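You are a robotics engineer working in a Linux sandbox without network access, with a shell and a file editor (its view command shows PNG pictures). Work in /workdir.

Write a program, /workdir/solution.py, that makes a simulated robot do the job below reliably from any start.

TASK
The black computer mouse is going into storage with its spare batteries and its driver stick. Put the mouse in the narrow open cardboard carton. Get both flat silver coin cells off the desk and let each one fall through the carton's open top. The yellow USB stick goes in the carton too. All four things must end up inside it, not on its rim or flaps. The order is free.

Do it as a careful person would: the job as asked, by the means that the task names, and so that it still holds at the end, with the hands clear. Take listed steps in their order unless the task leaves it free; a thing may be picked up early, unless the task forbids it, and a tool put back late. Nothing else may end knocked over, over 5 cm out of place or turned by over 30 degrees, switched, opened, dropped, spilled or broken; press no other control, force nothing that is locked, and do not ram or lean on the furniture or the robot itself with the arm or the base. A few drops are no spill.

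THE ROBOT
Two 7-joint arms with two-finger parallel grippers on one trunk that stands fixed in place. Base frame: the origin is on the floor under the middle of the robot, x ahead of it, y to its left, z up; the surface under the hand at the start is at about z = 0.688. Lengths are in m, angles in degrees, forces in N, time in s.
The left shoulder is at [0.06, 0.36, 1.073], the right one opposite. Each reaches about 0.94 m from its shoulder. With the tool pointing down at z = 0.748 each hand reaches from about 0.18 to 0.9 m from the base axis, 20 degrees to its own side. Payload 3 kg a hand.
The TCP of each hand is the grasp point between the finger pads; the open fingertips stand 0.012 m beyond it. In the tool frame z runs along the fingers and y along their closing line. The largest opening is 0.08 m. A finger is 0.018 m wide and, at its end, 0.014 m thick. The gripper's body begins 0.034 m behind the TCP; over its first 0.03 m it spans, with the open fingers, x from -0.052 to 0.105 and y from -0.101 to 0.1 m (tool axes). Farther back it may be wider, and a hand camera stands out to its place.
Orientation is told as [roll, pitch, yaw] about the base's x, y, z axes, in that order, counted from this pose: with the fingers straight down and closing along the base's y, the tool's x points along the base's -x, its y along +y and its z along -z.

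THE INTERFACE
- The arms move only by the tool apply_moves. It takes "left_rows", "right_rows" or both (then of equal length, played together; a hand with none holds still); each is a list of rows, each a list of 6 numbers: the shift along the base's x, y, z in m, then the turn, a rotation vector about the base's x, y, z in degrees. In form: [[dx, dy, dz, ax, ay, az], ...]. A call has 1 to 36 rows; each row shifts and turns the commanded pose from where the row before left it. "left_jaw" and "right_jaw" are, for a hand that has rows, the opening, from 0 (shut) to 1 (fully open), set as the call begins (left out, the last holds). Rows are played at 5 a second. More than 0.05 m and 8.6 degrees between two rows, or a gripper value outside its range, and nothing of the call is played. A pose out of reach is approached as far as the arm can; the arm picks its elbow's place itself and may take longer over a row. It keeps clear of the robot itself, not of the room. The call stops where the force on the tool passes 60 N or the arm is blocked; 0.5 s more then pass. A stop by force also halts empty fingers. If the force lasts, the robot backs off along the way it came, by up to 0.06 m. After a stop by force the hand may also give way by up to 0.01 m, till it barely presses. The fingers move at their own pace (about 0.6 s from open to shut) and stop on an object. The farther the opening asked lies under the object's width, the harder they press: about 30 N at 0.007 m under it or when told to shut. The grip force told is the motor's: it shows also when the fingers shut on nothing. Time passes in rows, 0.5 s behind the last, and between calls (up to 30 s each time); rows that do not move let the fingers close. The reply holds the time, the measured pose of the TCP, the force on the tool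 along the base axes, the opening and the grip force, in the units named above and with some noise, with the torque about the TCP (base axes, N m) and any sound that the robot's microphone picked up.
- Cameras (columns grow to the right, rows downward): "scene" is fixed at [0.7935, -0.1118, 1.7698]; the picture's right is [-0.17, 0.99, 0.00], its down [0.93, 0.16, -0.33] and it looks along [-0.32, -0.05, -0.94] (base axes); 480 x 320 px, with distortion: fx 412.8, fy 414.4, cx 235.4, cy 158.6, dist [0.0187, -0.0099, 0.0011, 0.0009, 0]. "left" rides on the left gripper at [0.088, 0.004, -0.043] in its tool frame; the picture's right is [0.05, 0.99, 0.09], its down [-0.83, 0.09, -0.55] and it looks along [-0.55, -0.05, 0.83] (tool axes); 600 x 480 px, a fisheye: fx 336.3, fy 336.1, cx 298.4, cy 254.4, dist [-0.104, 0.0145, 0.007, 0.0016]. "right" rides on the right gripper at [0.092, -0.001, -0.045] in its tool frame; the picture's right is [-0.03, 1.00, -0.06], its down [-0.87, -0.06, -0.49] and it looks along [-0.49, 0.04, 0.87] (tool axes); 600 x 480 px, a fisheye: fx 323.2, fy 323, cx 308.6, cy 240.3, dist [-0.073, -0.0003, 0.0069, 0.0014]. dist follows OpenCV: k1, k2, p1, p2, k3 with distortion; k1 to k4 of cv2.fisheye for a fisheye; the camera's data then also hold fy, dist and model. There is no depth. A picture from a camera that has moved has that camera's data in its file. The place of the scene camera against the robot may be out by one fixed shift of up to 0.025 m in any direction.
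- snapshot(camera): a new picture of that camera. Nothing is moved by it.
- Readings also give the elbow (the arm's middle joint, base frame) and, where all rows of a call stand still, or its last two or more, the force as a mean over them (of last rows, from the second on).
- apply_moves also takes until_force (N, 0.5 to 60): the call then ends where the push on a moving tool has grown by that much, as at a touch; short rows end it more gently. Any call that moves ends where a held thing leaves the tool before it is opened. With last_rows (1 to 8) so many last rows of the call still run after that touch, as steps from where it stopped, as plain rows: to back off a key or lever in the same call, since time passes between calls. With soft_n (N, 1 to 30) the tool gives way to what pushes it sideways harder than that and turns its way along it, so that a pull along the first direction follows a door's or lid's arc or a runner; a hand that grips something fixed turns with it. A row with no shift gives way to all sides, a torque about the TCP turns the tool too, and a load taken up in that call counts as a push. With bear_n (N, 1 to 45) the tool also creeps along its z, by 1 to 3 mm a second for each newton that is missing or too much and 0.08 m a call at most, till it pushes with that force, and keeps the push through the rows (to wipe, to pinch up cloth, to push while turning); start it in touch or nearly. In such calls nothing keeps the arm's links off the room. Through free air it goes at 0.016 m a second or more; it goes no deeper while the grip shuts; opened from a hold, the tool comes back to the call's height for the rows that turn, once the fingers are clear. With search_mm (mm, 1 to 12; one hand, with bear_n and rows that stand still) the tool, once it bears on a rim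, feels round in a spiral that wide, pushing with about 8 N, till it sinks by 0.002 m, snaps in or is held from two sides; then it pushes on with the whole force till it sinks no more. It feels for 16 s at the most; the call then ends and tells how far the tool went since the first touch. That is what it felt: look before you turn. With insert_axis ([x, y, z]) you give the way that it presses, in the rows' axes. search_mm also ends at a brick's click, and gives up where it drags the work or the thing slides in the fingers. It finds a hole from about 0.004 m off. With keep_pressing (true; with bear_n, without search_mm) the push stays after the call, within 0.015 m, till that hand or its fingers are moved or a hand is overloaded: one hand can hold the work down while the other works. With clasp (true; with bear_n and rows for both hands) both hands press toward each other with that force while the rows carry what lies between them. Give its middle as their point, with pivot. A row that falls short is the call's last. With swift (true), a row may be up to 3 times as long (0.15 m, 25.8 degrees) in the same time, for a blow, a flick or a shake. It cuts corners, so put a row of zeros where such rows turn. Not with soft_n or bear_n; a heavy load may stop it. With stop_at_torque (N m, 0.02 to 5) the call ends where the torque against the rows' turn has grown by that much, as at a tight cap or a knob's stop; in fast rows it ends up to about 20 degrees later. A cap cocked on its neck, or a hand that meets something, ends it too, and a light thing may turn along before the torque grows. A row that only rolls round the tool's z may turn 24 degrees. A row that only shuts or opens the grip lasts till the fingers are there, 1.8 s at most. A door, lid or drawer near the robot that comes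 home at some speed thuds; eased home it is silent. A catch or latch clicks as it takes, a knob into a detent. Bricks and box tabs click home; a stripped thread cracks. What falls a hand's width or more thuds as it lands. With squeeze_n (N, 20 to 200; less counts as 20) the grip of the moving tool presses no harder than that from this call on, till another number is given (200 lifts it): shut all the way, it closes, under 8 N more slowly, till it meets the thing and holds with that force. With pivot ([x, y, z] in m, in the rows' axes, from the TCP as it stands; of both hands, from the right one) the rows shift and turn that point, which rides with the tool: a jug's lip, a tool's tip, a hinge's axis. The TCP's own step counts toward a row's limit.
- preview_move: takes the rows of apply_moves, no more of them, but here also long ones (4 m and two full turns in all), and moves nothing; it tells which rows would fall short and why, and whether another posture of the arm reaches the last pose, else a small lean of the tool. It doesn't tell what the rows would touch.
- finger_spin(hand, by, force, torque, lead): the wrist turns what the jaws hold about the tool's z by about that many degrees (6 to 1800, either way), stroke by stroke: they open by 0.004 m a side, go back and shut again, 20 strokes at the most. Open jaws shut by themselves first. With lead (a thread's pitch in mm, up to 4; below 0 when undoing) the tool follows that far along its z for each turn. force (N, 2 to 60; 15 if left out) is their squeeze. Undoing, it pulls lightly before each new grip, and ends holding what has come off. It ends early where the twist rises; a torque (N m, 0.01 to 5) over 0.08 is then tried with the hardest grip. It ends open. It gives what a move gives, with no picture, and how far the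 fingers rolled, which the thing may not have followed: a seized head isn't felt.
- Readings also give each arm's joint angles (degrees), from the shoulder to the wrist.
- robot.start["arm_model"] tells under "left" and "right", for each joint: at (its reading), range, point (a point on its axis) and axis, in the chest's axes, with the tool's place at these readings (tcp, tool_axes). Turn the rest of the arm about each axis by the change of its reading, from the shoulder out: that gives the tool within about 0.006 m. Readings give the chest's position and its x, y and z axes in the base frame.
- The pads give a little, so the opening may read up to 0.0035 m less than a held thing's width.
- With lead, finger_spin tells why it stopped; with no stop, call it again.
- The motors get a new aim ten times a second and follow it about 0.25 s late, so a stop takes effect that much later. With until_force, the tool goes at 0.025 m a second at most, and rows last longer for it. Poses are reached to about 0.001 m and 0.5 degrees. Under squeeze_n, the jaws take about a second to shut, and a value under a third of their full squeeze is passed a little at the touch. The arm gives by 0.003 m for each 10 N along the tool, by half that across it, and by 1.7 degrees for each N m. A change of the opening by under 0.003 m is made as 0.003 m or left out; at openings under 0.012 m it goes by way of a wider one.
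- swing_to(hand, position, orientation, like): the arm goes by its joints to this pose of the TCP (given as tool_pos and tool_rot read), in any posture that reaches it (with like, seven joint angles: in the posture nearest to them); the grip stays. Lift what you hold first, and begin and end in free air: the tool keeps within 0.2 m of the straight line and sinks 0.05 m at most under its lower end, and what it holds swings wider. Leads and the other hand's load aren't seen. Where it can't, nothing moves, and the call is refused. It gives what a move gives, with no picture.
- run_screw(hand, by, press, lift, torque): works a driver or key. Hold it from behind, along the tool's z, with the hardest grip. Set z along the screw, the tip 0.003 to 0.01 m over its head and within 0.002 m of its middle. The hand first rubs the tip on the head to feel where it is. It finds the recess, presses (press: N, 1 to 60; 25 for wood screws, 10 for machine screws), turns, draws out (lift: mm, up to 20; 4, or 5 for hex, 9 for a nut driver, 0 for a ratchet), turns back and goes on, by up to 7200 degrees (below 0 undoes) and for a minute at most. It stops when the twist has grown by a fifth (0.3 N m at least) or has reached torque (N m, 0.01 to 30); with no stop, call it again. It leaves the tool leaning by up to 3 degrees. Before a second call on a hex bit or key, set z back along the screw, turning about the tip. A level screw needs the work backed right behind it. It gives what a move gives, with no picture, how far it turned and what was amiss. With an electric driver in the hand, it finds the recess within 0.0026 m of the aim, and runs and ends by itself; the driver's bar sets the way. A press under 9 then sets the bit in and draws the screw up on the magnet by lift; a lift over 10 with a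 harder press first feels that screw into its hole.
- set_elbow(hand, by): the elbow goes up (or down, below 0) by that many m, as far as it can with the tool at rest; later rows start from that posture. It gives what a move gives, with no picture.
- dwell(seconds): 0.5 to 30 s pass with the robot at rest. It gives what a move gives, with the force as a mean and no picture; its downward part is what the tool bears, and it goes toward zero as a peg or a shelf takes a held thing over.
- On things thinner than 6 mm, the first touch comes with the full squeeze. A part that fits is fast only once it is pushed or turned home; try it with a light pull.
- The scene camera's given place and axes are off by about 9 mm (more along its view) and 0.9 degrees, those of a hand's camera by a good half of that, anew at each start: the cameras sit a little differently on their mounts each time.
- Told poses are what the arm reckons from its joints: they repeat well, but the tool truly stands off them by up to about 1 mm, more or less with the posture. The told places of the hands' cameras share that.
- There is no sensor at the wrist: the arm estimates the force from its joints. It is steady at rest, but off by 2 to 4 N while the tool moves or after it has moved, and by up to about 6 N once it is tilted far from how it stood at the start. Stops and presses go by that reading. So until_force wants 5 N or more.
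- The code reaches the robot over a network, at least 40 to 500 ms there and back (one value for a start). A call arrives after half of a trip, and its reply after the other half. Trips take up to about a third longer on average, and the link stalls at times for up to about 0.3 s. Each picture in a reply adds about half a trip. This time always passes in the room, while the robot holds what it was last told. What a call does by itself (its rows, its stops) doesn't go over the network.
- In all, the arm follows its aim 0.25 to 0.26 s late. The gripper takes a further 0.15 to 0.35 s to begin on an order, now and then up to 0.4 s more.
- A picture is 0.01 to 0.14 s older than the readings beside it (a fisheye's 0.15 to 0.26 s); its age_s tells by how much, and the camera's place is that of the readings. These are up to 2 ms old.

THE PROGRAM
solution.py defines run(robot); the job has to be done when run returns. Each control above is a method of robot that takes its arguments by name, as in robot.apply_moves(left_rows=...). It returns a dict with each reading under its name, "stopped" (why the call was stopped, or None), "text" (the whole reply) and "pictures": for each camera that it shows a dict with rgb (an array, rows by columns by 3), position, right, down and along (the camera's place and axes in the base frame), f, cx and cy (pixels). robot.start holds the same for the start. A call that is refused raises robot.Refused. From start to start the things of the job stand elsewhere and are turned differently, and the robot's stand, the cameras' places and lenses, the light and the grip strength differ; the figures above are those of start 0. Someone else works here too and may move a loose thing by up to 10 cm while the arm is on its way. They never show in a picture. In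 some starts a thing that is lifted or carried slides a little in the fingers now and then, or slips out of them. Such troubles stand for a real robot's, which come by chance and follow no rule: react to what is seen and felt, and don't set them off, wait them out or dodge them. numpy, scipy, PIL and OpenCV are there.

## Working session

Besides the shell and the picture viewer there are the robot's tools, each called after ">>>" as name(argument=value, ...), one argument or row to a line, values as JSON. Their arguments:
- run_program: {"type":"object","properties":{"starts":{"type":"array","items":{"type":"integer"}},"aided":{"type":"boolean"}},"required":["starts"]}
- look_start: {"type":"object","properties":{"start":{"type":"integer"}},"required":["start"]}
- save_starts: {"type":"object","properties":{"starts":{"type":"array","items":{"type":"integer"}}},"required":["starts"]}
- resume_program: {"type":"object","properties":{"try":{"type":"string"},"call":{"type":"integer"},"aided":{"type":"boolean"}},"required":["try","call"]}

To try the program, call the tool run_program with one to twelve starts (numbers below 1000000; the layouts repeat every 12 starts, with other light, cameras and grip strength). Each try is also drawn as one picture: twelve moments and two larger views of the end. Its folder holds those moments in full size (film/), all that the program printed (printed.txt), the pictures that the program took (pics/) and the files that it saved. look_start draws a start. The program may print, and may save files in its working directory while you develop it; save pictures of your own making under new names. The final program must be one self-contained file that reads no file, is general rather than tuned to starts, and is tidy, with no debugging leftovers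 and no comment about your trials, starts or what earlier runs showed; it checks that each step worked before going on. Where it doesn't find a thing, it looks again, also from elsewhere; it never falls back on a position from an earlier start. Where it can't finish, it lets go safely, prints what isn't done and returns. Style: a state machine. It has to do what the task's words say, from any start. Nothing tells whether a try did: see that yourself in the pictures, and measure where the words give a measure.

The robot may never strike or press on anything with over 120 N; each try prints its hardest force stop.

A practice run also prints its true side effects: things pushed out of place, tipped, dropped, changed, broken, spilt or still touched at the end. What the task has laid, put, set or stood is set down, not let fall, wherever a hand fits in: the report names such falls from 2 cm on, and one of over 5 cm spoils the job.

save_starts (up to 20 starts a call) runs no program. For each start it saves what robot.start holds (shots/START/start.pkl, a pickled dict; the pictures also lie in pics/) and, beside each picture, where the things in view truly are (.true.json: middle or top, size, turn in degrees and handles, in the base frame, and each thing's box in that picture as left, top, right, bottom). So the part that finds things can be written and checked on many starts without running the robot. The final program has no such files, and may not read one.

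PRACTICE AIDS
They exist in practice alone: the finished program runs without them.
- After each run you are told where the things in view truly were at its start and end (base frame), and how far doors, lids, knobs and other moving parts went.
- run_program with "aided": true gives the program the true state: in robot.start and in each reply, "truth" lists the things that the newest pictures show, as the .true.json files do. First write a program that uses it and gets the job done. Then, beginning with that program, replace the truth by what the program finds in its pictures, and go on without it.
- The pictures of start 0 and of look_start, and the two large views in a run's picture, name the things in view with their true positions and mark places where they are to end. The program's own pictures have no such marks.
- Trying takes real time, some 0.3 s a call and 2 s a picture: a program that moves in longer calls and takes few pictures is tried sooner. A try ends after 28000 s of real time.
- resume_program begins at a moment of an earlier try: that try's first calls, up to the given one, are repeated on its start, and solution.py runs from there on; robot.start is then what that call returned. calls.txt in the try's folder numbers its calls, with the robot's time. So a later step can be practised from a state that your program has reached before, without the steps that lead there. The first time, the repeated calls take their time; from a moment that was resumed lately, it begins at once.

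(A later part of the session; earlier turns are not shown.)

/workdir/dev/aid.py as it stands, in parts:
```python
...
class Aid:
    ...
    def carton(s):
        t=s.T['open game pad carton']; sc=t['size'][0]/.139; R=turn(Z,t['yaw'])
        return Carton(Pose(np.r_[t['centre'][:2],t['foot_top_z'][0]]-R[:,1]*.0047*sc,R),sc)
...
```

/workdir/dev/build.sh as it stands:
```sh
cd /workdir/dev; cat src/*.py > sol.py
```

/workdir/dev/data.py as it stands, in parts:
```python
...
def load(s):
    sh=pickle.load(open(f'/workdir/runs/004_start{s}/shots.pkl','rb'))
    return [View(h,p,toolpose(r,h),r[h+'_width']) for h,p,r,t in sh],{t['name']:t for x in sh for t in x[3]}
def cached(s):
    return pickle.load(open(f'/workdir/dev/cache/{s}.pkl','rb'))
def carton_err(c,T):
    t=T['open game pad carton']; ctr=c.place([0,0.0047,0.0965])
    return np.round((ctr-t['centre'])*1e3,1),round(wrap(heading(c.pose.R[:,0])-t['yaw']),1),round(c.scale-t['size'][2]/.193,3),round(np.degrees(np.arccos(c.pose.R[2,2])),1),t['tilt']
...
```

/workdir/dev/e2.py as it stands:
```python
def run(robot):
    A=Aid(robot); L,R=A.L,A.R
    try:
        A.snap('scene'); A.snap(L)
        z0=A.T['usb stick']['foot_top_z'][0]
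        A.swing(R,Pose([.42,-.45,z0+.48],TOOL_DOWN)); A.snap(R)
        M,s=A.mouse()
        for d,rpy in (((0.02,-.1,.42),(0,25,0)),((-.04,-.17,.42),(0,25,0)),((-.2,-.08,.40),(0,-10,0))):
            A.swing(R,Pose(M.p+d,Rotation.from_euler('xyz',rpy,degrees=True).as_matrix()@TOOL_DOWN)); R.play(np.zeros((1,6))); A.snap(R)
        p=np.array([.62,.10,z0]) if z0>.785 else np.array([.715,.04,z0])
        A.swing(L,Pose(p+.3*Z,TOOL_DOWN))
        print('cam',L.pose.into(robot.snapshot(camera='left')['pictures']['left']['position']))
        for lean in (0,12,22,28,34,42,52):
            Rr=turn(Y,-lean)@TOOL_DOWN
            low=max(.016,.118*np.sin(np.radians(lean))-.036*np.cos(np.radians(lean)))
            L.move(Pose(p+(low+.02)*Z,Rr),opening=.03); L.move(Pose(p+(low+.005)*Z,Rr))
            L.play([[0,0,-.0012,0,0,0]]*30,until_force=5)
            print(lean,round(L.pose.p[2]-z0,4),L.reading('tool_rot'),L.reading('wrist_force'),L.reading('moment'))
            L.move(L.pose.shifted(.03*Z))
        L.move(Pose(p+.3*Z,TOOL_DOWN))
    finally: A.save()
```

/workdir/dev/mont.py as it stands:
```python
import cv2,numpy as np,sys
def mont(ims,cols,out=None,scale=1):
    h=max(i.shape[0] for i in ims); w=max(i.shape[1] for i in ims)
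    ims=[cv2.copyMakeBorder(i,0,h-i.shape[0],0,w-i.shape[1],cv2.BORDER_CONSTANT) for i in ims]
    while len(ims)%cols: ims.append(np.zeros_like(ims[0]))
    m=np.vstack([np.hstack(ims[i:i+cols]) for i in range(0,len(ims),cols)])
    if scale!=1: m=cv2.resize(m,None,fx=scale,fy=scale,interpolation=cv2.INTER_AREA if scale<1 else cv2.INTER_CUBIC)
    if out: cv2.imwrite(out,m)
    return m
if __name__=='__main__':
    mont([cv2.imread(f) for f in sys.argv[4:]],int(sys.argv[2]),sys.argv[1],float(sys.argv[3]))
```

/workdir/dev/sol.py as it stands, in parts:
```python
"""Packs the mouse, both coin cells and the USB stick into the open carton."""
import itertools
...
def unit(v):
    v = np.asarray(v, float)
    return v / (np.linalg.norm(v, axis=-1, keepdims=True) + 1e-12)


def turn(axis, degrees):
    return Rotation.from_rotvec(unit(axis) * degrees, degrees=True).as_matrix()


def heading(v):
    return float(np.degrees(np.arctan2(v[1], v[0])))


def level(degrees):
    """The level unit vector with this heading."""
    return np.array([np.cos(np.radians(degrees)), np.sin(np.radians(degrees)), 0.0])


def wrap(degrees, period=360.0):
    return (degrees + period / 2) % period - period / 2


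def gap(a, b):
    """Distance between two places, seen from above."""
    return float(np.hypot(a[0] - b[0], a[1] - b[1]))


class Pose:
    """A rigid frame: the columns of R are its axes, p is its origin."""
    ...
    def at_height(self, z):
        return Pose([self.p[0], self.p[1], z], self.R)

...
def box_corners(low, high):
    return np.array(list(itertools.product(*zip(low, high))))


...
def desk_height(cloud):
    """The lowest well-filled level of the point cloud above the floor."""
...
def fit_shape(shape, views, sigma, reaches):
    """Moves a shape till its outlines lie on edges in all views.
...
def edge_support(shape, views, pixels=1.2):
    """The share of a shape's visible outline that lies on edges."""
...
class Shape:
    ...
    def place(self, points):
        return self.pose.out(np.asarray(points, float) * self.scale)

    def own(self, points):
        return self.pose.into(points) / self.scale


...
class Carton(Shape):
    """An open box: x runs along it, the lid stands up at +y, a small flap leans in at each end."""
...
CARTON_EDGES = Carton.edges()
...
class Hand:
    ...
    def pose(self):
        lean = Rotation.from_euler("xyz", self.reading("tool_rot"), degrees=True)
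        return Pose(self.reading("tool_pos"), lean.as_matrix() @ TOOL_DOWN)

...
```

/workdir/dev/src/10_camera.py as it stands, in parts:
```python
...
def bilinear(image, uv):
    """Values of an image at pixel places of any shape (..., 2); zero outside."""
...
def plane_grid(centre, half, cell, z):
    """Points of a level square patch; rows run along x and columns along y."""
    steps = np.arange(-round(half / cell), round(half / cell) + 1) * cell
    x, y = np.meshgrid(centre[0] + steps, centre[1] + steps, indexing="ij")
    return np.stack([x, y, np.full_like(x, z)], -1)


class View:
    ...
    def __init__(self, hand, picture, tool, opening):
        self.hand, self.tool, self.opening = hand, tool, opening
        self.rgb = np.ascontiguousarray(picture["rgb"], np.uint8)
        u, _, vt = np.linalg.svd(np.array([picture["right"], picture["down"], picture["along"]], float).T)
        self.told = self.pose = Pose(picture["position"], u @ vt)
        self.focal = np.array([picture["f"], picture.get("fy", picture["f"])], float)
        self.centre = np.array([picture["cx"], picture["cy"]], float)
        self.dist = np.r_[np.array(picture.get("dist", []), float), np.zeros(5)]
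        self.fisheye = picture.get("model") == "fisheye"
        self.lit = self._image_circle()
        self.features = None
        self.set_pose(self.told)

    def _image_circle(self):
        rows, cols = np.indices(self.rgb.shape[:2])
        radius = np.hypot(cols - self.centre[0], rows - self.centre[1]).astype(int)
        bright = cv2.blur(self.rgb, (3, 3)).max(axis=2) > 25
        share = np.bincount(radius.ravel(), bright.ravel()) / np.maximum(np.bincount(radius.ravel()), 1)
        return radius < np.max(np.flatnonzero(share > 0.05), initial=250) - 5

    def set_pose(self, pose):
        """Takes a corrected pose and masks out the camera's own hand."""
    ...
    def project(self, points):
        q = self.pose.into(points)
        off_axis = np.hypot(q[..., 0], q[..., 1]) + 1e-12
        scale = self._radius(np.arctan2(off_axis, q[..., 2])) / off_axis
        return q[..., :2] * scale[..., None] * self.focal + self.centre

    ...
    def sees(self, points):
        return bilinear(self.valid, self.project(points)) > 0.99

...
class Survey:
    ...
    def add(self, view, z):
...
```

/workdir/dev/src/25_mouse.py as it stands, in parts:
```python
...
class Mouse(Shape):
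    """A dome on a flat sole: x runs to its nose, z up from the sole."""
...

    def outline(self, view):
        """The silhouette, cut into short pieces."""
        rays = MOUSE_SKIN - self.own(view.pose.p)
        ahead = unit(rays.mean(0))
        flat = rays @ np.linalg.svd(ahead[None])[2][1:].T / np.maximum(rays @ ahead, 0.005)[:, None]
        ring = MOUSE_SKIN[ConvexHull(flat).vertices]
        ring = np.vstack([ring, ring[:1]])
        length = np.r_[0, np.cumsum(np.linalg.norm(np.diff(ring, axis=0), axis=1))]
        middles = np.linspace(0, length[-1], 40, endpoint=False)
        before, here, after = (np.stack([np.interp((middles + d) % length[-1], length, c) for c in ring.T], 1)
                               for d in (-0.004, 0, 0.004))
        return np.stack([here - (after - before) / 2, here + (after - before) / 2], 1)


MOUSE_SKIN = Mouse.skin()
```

View /workdir/dev/a.png

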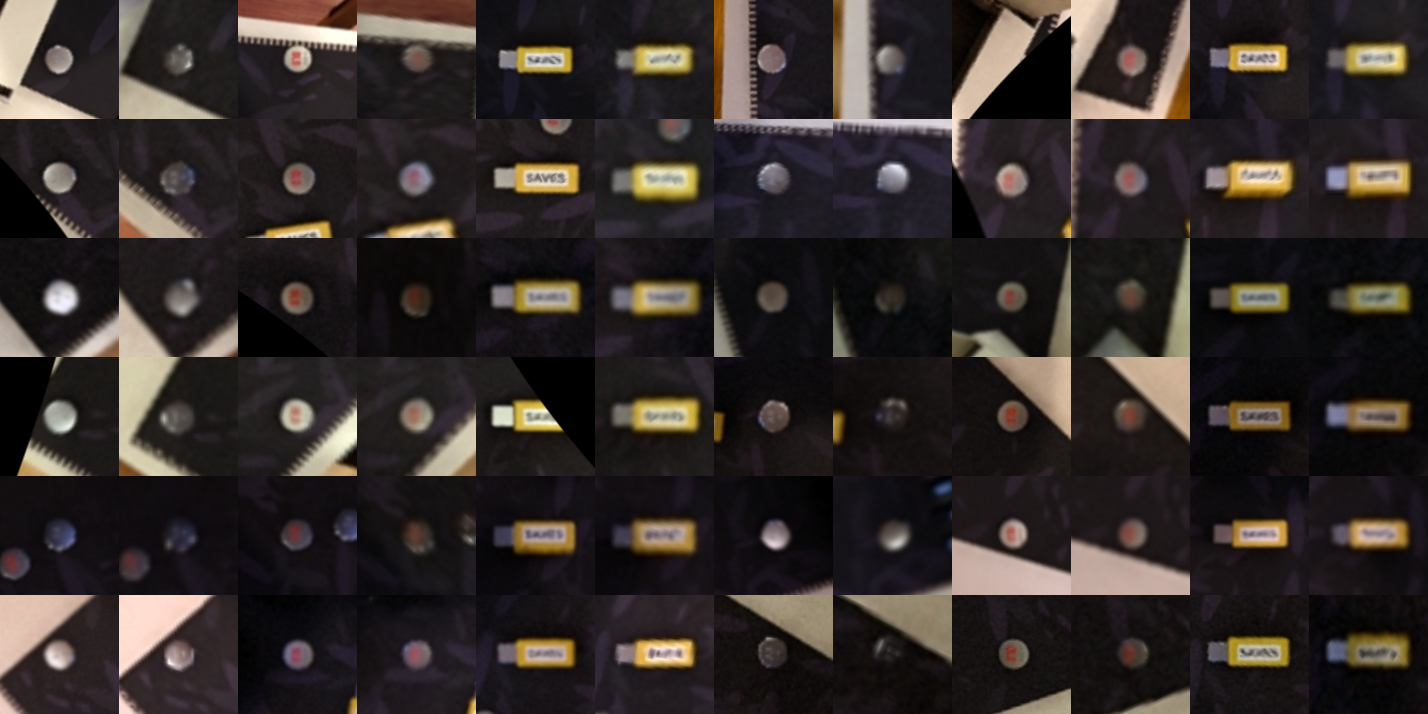

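```bash
cd /workdir/dev && cat > src/28_find.py <<'E'
# ---------------------------------------------------------------- finding the loose things

def overhead(view, grid, carton):
    """The view laid on a level grid, and where it shows that grid past the carton."""
    uv = view.project(grid)
    valid = view.valid.copy()
    hull = cv2.convexHull(np.round(view.project(carton.place(CARTON_EDGES.reshape(-1, 3)))).astype(np.int32))
    cv2.fillConvexPoly(valid, hull, 0)
    return bilinear(view.rgb, uv).astype(np.float32), bilinear(valid, uv) > 0.99


def blend(views, grid, carton, measure):
    """The mean of a measure over the views that show each grid point; near views count most."""
    total, weights = 0, 1e-6
    for view in views:
        rgb, seen = overhead(view, grid, carton)
        seen = cv2.erode(seen.astype(np.uint8), np.ones((5, 5), np.uint8))
        weight = (seen / ((grid - view.pose.p) ** 2).sum(2) ** 2).astype(np.float32)[..., None]
        total, weights = total + weight * np.atleast_3d(measure(rgb / view.white)), weights + weight
    return total / weights


def edge_field(rgb):
    """Edge directions as doubled angles (cosine, sine), about 1 long at a clear edge; then lightness."""
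    image = cv2.GaussianBlur(np.sqrt(rgb + 0.03), (0, 0), 1.0)
    along_x, along_y = np.gradient(image, axis=(0, 1))
    size = (along_x ** 2 + along_y ** 2).sum(2) + 0.012 ** 2
    return np.dstack([(along_x ** 2 - along_y ** 2).sum(2) / size, (2 * along_x * along_y).sum(2) / size,
                      image.mean(2)])


def yellowness(rgb):
    red, green, blue = cv2.split(cv2.GaussianBlur(rgb, (0, 0), 0.7))
    return (np.minimum(red, green) - blue - 0.3 * np.abs(red - green)) / ((red + green) / 2 + 0.15)


def outline_match(field, ring, cell):
    """How well the edges follow a closed level outline when it is centred on each grid point."""
    reach = int(np.abs(ring).max() / cell) + 2
    tangent = unit(np.roll(ring, -1, 0) - np.roll(ring, 1, 0))
    kernel = np.zeros((2 * reach + 1, 2 * reach + 1, 2), np.float32)
    doubled = np.c_[tangent[:, 1] ** 2 - tangent[:, 0] ** 2, -2 * tangent[:, 0] * tangent[:, 1]]
    np.add.at(kernel, tuple(np.round(ring[:, :2] / cell + reach).astype(int).T), doubled / len(ring))
    return sum(cv2.filter2D(field[..., k], -1, kernel[..., k], borderType=cv2.BORDER_CONSTANT) for k in (0, 1))


def peaks(score, spacing, least):
    """Indices of the local maxima over a threshold, best first."""
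    found = np.argwhere((score == ndimage.maximum_filter(score, spacing)) & (score > least))
    return [tuple(index) for index in found[np.argsort(-score[tuple(found.T)])]]


class Cell(Shape):
    """A coin cell lying flat."""

    NAME, WIDTH, HEIGHT = "coin cell", 0.0187, 0.0028
    RING = np.array([level(a) for a in range(0, 360, 3)]) * WIDTH / 2
    SKIN = np.vstack([RING[::10], RING[::10] + HEIGHT * Z])

    @classmethod
    def find(cls, views, centre, half, desk, carton):
        grid = plane_grid(centre, half, 0.001, desk + 0.002)
        field = blend(views, grid, carton, edge_field)
        score = np.max([outline_match(field, cls.RING * carton.scale * k, 0.001) for k in (0.95, 1.05)], 0)
        score = cv2.GaussianBlur(score, (0, 0), 0.7)
        return [(cls(Pose(grid[index]).at_height(desk), carton.scale), score[index]) for index in peaks(score, 15, 0.35)]


class Stick(Shape):
    """The USB stick: x runs along it from the middle of its yellow body; its plug may be at either end."""

    NAME, LENGTH, WIDTH, HEIGHT = "USB stick", 0.0375, 0.0167, 0.0075
    SKIN = np.vstack([box_corners((-LENGTH / 2, -WIDTH / 2, 0), (LENGTH / 2, WIDTH / 2, HEIGHT)),
                      box_corners((-0.031, -0.006, 0.001), (0.031, 0.006, 0.006))])

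    @classmethod
    def find(cls, views, centre, half, desk, carton):
        grid = plane_grid(centre, half, 0.001, desk + 0.6 * cls.HEIGHT * carton.scale)
        yellow = (blend(views, grid, carton, yellowness)[..., 0] > 0.17).astype(np.uint8)
        yellow = cv2.morphologyEx(yellow, cv2.MORPH_CLOSE, np.ones((7, 7), np.uint8))
        found = []
        for contour in cv2.findContours(yellow, cv2.RETR_LIST, cv2.CHAIN_APPROX_SIMPLE)[0]:
            corners = grid[0, 0, :2] + 0.001 * cv2.boxPoints(cv2.minAreaRect(contour))[:, ::-1]
            short, long = sorted(np.diff(corners[:3], axis=0), key=np.linalg.norm)
            misfit = np.abs(np.linalg.norm([long, short], axis=1) - np.array([cls.LENGTH, cls.WIDTH]) * carton.scale).max()
            if misfit < 0.015:
                found.append((cls(Pose([*corners.mean(0), desk], turn(Z, heading(long))), carton.scale), misfit))
        return sorted(found, key=lambda pair: pair[1])


def find_mice(views, centre, half, desk, carton):
    cell, scale = 0.0025, carton.scale
    grid = plane_grid(centre, half, cell, desk + 0.008)
    field = blend(views, grid, carton, edge_field)
    edges = cv2.GaussianBlur(field, (0, 0), 0.8)
    ring = Mouse(Pose(), 1).silhouette(10 * Z, 160).mean(1) * scale
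    headings, scores = range(0, 360, 10), []
    for yaw in headings:
        turned = ring @ turn(Z, yaw).T
        inside = cv2.fillConvexPoly(np.zeros((61, 61), np.float32), np.round(30 + 0.8 * turned[:, 1::-1] / cell).astype(np.int32), 1)
        busy = np.hypot(field[..., 0], field[..., 1]) + 2 * np.maximum(field[..., 2] - 0.45, 0)
        scores.append(outline_match(edges, turned, cell) - 0.5 * cv2.filter2D(busy, -1, inside / inside.sum()))
    scores = np.array(scores)
    found = []
    for index in peaks(scores.max(0), 15, -1)[:5]:
        yaw = headings[scores.argmax(0)[index]]
        near = sorted((v for v in views if v.sees(grid[index])), key=lambda v: np.linalg.norm(v.pose.p - grid[index]))[:4]
        fits = [fit_shape(Mouse(Pose(grid[index], turn(Z, yaw + flip)).at_height(desk), scale), near,
                          [0.008, 0.008, 0.0005, 0.002, 0.002, 0.15, 0.01], (8, 5, 3, 2)) for flip in (0, 180)]
        supports = [edge_support(fit, near) for fit in fits]
        found.append((fits[int(np.argmax(supports))], max(supports), min(supports), scores.max(0)[index]))
    return found


E
python3 - <<'E'
s=open('src/10_camera.py').read()
s=s.replace('''        self.features = None
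        self.set_pose(self.told)
''','''        self.features = None
        self.set_pose(self.told)
        self.white = self._white()

    def _white(self):
        """The colour of the light, plain surfaces in the picture."""
        pixels = self.rgb[::4, ::4][self.lit[::4, ::4]].astype(np.float32)
        palest = np.argsort(pixels.min(1))
        return np.median(pixels[palest[int(0.8 * len(pixels)):int(0.95 * len(pixels))]], 0) + 1
''')
open('src/10_camera.py','w').write(s)
s=open('src/25_mouse.py').read()
s=s.replace('''    def outline(self, view):
        """The silhouette, cut into short pieces."""
        rays = MOUSE_SKIN - self.own(view.pose.p)
''','''    def outline(self, view):
        return self.silhouette(view.pose.p, 40)

    def silhouette(self, eye, count):
        """Short pieces along the contour that the eye sees, in the mouse's own frame."""
        rays = MOUSE_SKIN - self.own(eye)
''').replace('length[-1], 40, end','length[-1], count, end')
open('src/25_mouse.py','w').write(s)
s=open('data.py').read()
s=s.replace('''    return pickle.load(open(f'/workdir/dev/cache/{s}.pkl','rb'))''','''    S,V,T=pickle.load(open(f'/workdir/dev/cache/{s}.pkl','rb'))
    for v in V: v.white=v._white()
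    return S,V,T''')
s+='''
def true_carton(t):
    sc=t['size'][0]/.139; R=turn(Z,t['yaw'])
    return Carton(Pose(np.r_[t['centre'][:2],t['foot_top_z'][0]]-R[:,1]*.0047*sc,R),sc*1.005)
'''
open('data.py','w').write(s)
E
sh build.sh; cat > t.py <<'E'
from data import *
for s in range(12):
    S,V,T=cached(s); z=desk_height(S.cloud); C=true_carton(T['open game pad carton']); t0=time.time()
    W=V[:8]; c=[.6,.15,z]
    def err(p,names): return int(min(gap(p,T[n]['centre']) for n in names)*1e3)
    print(s,'cells',[(err(a.pose.p,('coin cell','old coin cell')),round(float(b),2)) for a,b in Cell.find(W,c,.4,z,C)],end=' ')
    print('stick',[(err(a.pose.p,('usb stick',)),round(wrap(heading(a.pose.R[:,0])-T['usb stick']['yaw']-90,180)),round(float(b)*1e3,1)) for a,b in Stick.find(W,c,.4,z,C)],end=' ')
    print('\n   mouse',[(err(a.pose.p,('mouse',)),round(wrap(heading(a.pose.R[:,0])-T['mouse']['yaw']-90)),*np.round(b,2).tolist()) for a,*b in find_mice(W+[V[9]],[.6,-.2,z],.6,z,C)][:3],round(time.time()-t0,1))
E
python3 t.py
```

```text
0 cells [(0, 0.87), (1, 0.81), (304, 0.53), (406, 0.51), (418, 0.49), (173, 0.49), (36, 0.48), (419, 0.47), (417, 0.46), (433, 0.45), (137, 0.43), (362, 0.42), (155, 0.41), (205, 0.41), (199, 0.4), (236, 0.4), (109, 0.39), (148, 0.39), (419, 0.38), (113, 0.38), (389, 0.38), (407, 0.38), (369, 0.36), (336, 0.35), (224, 0.35), (357, 0.35)] stick [(548, 48, 3.1), (7, 0, 7.2), (6, 1, 11.3)] 
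   mouse [(0, 0, 0.9300000071525574, 0.8600000143051147, 0.25999999046325684), (834, 130, 0.75, 0.7400000095367432, 0.25), (691, -45, 0.5099999904632568, 0.5099999904632568, 0.1599999964237213)] 4.0
1 cells [(2, 0.96), (1, 0.85), (500, 0.48), (344, 0.48), (448, 0.48), (48, 0.46), (479, 0.44), (300, 0.42), (421, 0.42), (21, 0.42), (108, 0.41), (177, 0.41), (434, 0.4), (299, 0.4), (274, 0.4), (296, 0.39), (88, 0.38), (292, 0.38), (277, 0.38), (282, 0.37), (308, 0.37), (200, 0.37), (467, 0.37), (182, 0.37), (76, 0.37), (20, 0.36), (215, 0.36), (240, 0.36)] stick [(6, -1, 7.1), (6, 0, 11.7)] 
   mouse [(1, 0, 0.9100000262260437, 0.8399999737739563, 0.2800000011920929), (881, -24, 0.7900000214576721, 0.7699999809265137, 0.23000000417232513), (621, -92, 0.5699999928474426, 0.5400000214576721, 0.1899999976158142)] 4.0
2 cells [(1, 0.95), (1, 0.8), (312, 0.57), (134, 0.49), (107, 0.48), (489, 0.42), (40, 0.42), (508, 0.41), (60, 0.41), (367, 0.4), (42, 0.38), (52, 0.37), (519, 0.36), (485, 0.36)] stick [(8, 1, 8.0), (8, -2, 12.3)] 
   mouse [(1, 0, 0.9200000166893005, 0.8199999928474426, 0.20999999344348907), (183, 115, 0.6800000071525574, 0.6499999761581421, 0.17000000178813934), (669, -155, 0.44999998807907104, 0.38999998569488525, 0.14000000059604645)] 3.6
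3 cells [(0, 0.95), (0, 0.88), (371, 0.58), (31, 0.47), (190, 0.45), (60, 0.44), (149, 0.44), (447, 0.43), (379, 0.42), (29, 0.42), (119, 0.42), (183, 0.41), (332, 0.41), (283, 0.4), (204, 0.4), (268, 0.4), (411, 0.4), (294, 0.4), (485, 0.39), (357, 0.39), (318, 0.39), (162, 0.39), (198, 0.38), (383, 0.38), (239, 0.38), (175, 0.38), (386, 0.38), (259, 0.38), (226, 0.38), (155, 0.38), (197, 0.38), (510, 0.37), (404, 0.37), (75, 0.37), (288, 0.37), (205, 0.37), (90, 0.37), (243, 0.37), (297, 0.37), (218, 0.37), (274, 0.37), (266, 0.37), (499, 0.37), (243, 0.36), (360, 0.36), (328, 0.36), (306, 0.36), (237, 0.36), (146, 0.36), (157, 0.36), (177, 0.36), (216, 0.36), (433, 0.36), (258, 0.36), (267, 0.36), (376, 0.36), (305, 0.36), (319, 0.36), (278, 0.36), (331, 0.36), (259, 0.36), (305, 0.36), (422, 0.36), (273, 0.35), (288, 0.35), (416, 0.35), (279, 0.35), (293, 0.35), (357, 0.35), (258, 0.35), (345, 0.35), (295, 0.35), (137, 0.35), (306, 0.35), (420, 0.35)] stick [(7, 1, 7.0), (6, 1, 12.6)] 
   mouse [(657, -94, 0.550000011920929, 0.550000011920929, 0.23000000417232513), (594, 83, 0.6000000238418579, 0.5699999928474426, 0.20999999344348907), (1, 0, 0.9200000166893005, 0.800000011920929, 0.20999999344348907)] 3.6
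4 cells [(1, 0.95), (1, 0.83), (460, 0.53), (164, 0.45), (240, 0.45), (28, 0.44), (218, 0.42), (292, 0.41), (350, 0.41), (485, 0.41), (122, 0.4), (344, 0.39), (345, 0.39), (150, 0.39), (364, 0.38), (141, 0.38), (405, 0.38), (265, 0.38), (385, 0.36), (331, 0.36), (340, 0.36), (375, 0.35), (357, 0.35)] stick [(8, 1, 6.9), (7, 0, 13.7)] 
   mouse [(667, 84, 0.6000000238418579, 0.5699999928474426, 0.2199999988079071), (1, 1, 0.9300000071525574, 0.7400000095367432, 0.20999999344348907), (609, -93, 0.550000011920929, 0.5400000214576721, 0.20000000298023224)] 3.9
5 cells [(1, 0.92), (1, 0.78), (419, 0.55), (117, 0.53), (376, 0.49), (309, 0.48), (143, 0.46), (231, 0.45), (299, 0.45), (176, 0.44), (203, 0.44), (371, 0.44), (58, 0.42), (440, 0.41), (414, 0.4), (218, 0.4), (131, 0.38), (168, 0.38), (443, 0.36), (131, 0.35), (427, 0.35), (101, 0.35)] stick [(8, -2, 8.2), (5, 14, 11.6)] 
   mouse [(1, -1, 0.9200000166893005, 0.8199999928474426, 0.25999999046325684), (880, 166, 0.7799999713897705, 0.699999988079071, 0.23000000417232513), (924, 69, 0.6299999952316284, 0.5699999928474426, 0.20000000298023224)] 4.0
6 cells [(0, 0.96), (1, 0.89), (452, 0.57), (127, 0.47), (501, 0.44), (496, 0.43), (467, 0.43), (106, 0.43), (139, 0.42), (415, 0.42), (260, 0.41), (365, 0.41), (225, 0.41), (335, 0.4), (442, 0.4), (349, 0.4), (52, 0.4), (282, 0.4), (389, 0.39), (304, 0.39), (125, 0.38), (412, 0.38), (322, 0.38), (378, 0.38), (261, 0.38), (253, 0.37), (270, 0.37), (468, 0.37), (397, 0.37), (234, 0.37), (431, 0.37), (335, 0.37), (291, 0.37), (369, 0.37), (356, 0.36), (400, 0.36), (347, 0.36), (522, 0.36), (324, 0.36), (315, 0.35), (366, 0.35), (325, 0.35), (303, 0.35), (282, 0.35), (232, 0.35)] stick [(407, 77, 8.3), (8, -2, 9.6), (6, -1, 13.0), (204, 72, 13.7)] 
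   mouse [(0, 1, 0.8299999833106995, 0.6800000071525574, 0.28999999165534973), (678, 53, 0.5099999904632568, 0.4300000071525574, 0.1899999976158142), (721, 140, 0.38999998569488525, 0.36000001430511475, 0.1599999964237213)] 3.8
7 cells [(1, 0.89), (2, 0.73), (449, 0.51), (429, 0.49), (221, 0.44), (43, 0.44), (482, 0.43), (83, 0.42), (79, 0.41), (65, 0.37), (409, 0.37), (422, 0.37), (447, 0.36), (159, 0.35)] stick [(8, 1, 7.1), (6, -2, 13.3)] 
   mouse [(0, -1, 0.9200000166893005, 0.8299999833106995, 0.2199999988079071), (930, 164, 0.5400000214576721, 0.5400000214576721, 0.20999999344348907), (705, 90, 0.6399999856948853, 0.6200000047683716, 0.20999999344348907)] 3.7
8 cells [(1, 0.93), (2, 0.76), (287, 0.56), (206, 0.45), (121, 0.45), (219, 0.44), (101, 0.41), (511, 0.41), (491, 0.4), (299, 0.38), (416, 0.38), (183, 0.37), (359, 0.37), (478, 0.37), (266, 0.37), (144, 0.36), (106, 0.35)] stick [(235, 7, 5.0), (277, 21, 6.0), (6, -1, 8.0), (567, -69, 10.7), (185, 24, 12.5), (6, 0, 13.1), (258, 38, 14.1)] 
   mouse [(0, 0, 0.9200000166893005, 0.7300000190734863, 0.28999999165534973), (706, 83, 0.6499999761581421, 0.6200000047683716, 0.23000000417232513), (702, 94, 0.5600000023841858, 0.5199999809265137, 0.2199999988079071)] 3.7
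9 cells [(2, 0.93), (2, 0.87), (300, 0.56), (446, 0.56), (44, 0.47), (152, 0.47), (258, 0.46), (115, 0.46), (78, 0.45), (434, 0.44), (380, 0.44), (299, 0.43), (99, 0.43), (38, 0.42), (307, 0.41), (326, 0.41), (91, 0.4), (301, 0.4), (213, 0.39), (67, 0.39), (240, 0.38), (226, 0.38), (216, 0.38), (84, 0.38), (206, 0.37), (261, 0.37), (137, 0.36), (113, 0.36), (219, 0.36), (209, 0.36), (243, 0.36), (231, 0.36), (332, 0.36), (211, 0.36), (234, 0.35), (196, 0.35)] stick [(7, -1, 8.2), (5, 2, 11.1)] 
   mouse [(0, -1, 0.8899999856948853, 0.75, 0.28999999165534973), (154, 86, 0.6700000166893005, 0.6000000238418579, 0.23000000417232513), (911, 75, 0.550000011920929, 0.5299999713897705, 0.1899999976158142)] 4.2
10 cells [(0, 0.95), (1, 0.9), (251, 0.55), (313, 0.48), (34, 0.48), (51, 0.46), (73, 0.45), (120, 0.45), (218, 0.44), (270, 0.41), (132, 0.4), (279, 0.4), (362, 0.38), (152, 0.38), (60, 0.38), (196, 0.37), (197, 0.37), (175, 0.36), (81, 0.36), (265, 0.35)] stick [(8, 0, 7.6), (7, 0, 11.6), (291, 34, 13.0)] 
   mouse [(688, 6, 0.4699999988079071, 0.46000000834465027, 0.23000000417232513), (671, -91, 0.47999998927116394, 0.41999998688697815, 0.23000000417232513), (1, 0, 0.9200000166893005, 0.7400000095367432, 0.2199999988079071)] 4.0
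11 cells [(2, 0.92), (3, 0.6), (431, 0.48), (161, 0.46), (272, 0.44), (60, 0.43), (199, 0.42), (145, 0.42), (196, 0.41), (393, 0.41), (313, 0.41), (218, 0.4), (152, 0.39), (384, 0.39), (316, 0.38), (357, 0.38), (258, 0.38), (262, 0.37), (149, 0.37), (170, 0.35)] stick [(7, 0, 9.2), (7, -2, 12.0)] 
   mouse [(0, 0, 0.8999999761581421, 0.7900000214576721, 0.23000000417232513), (942, 175, 0.7799999713897705, 0.7599999904632568, 0.2199999988079071), (703, -100, 0.7599999904632568, 0.6700000166893005, 0.20999999344348907)] 3.6
```

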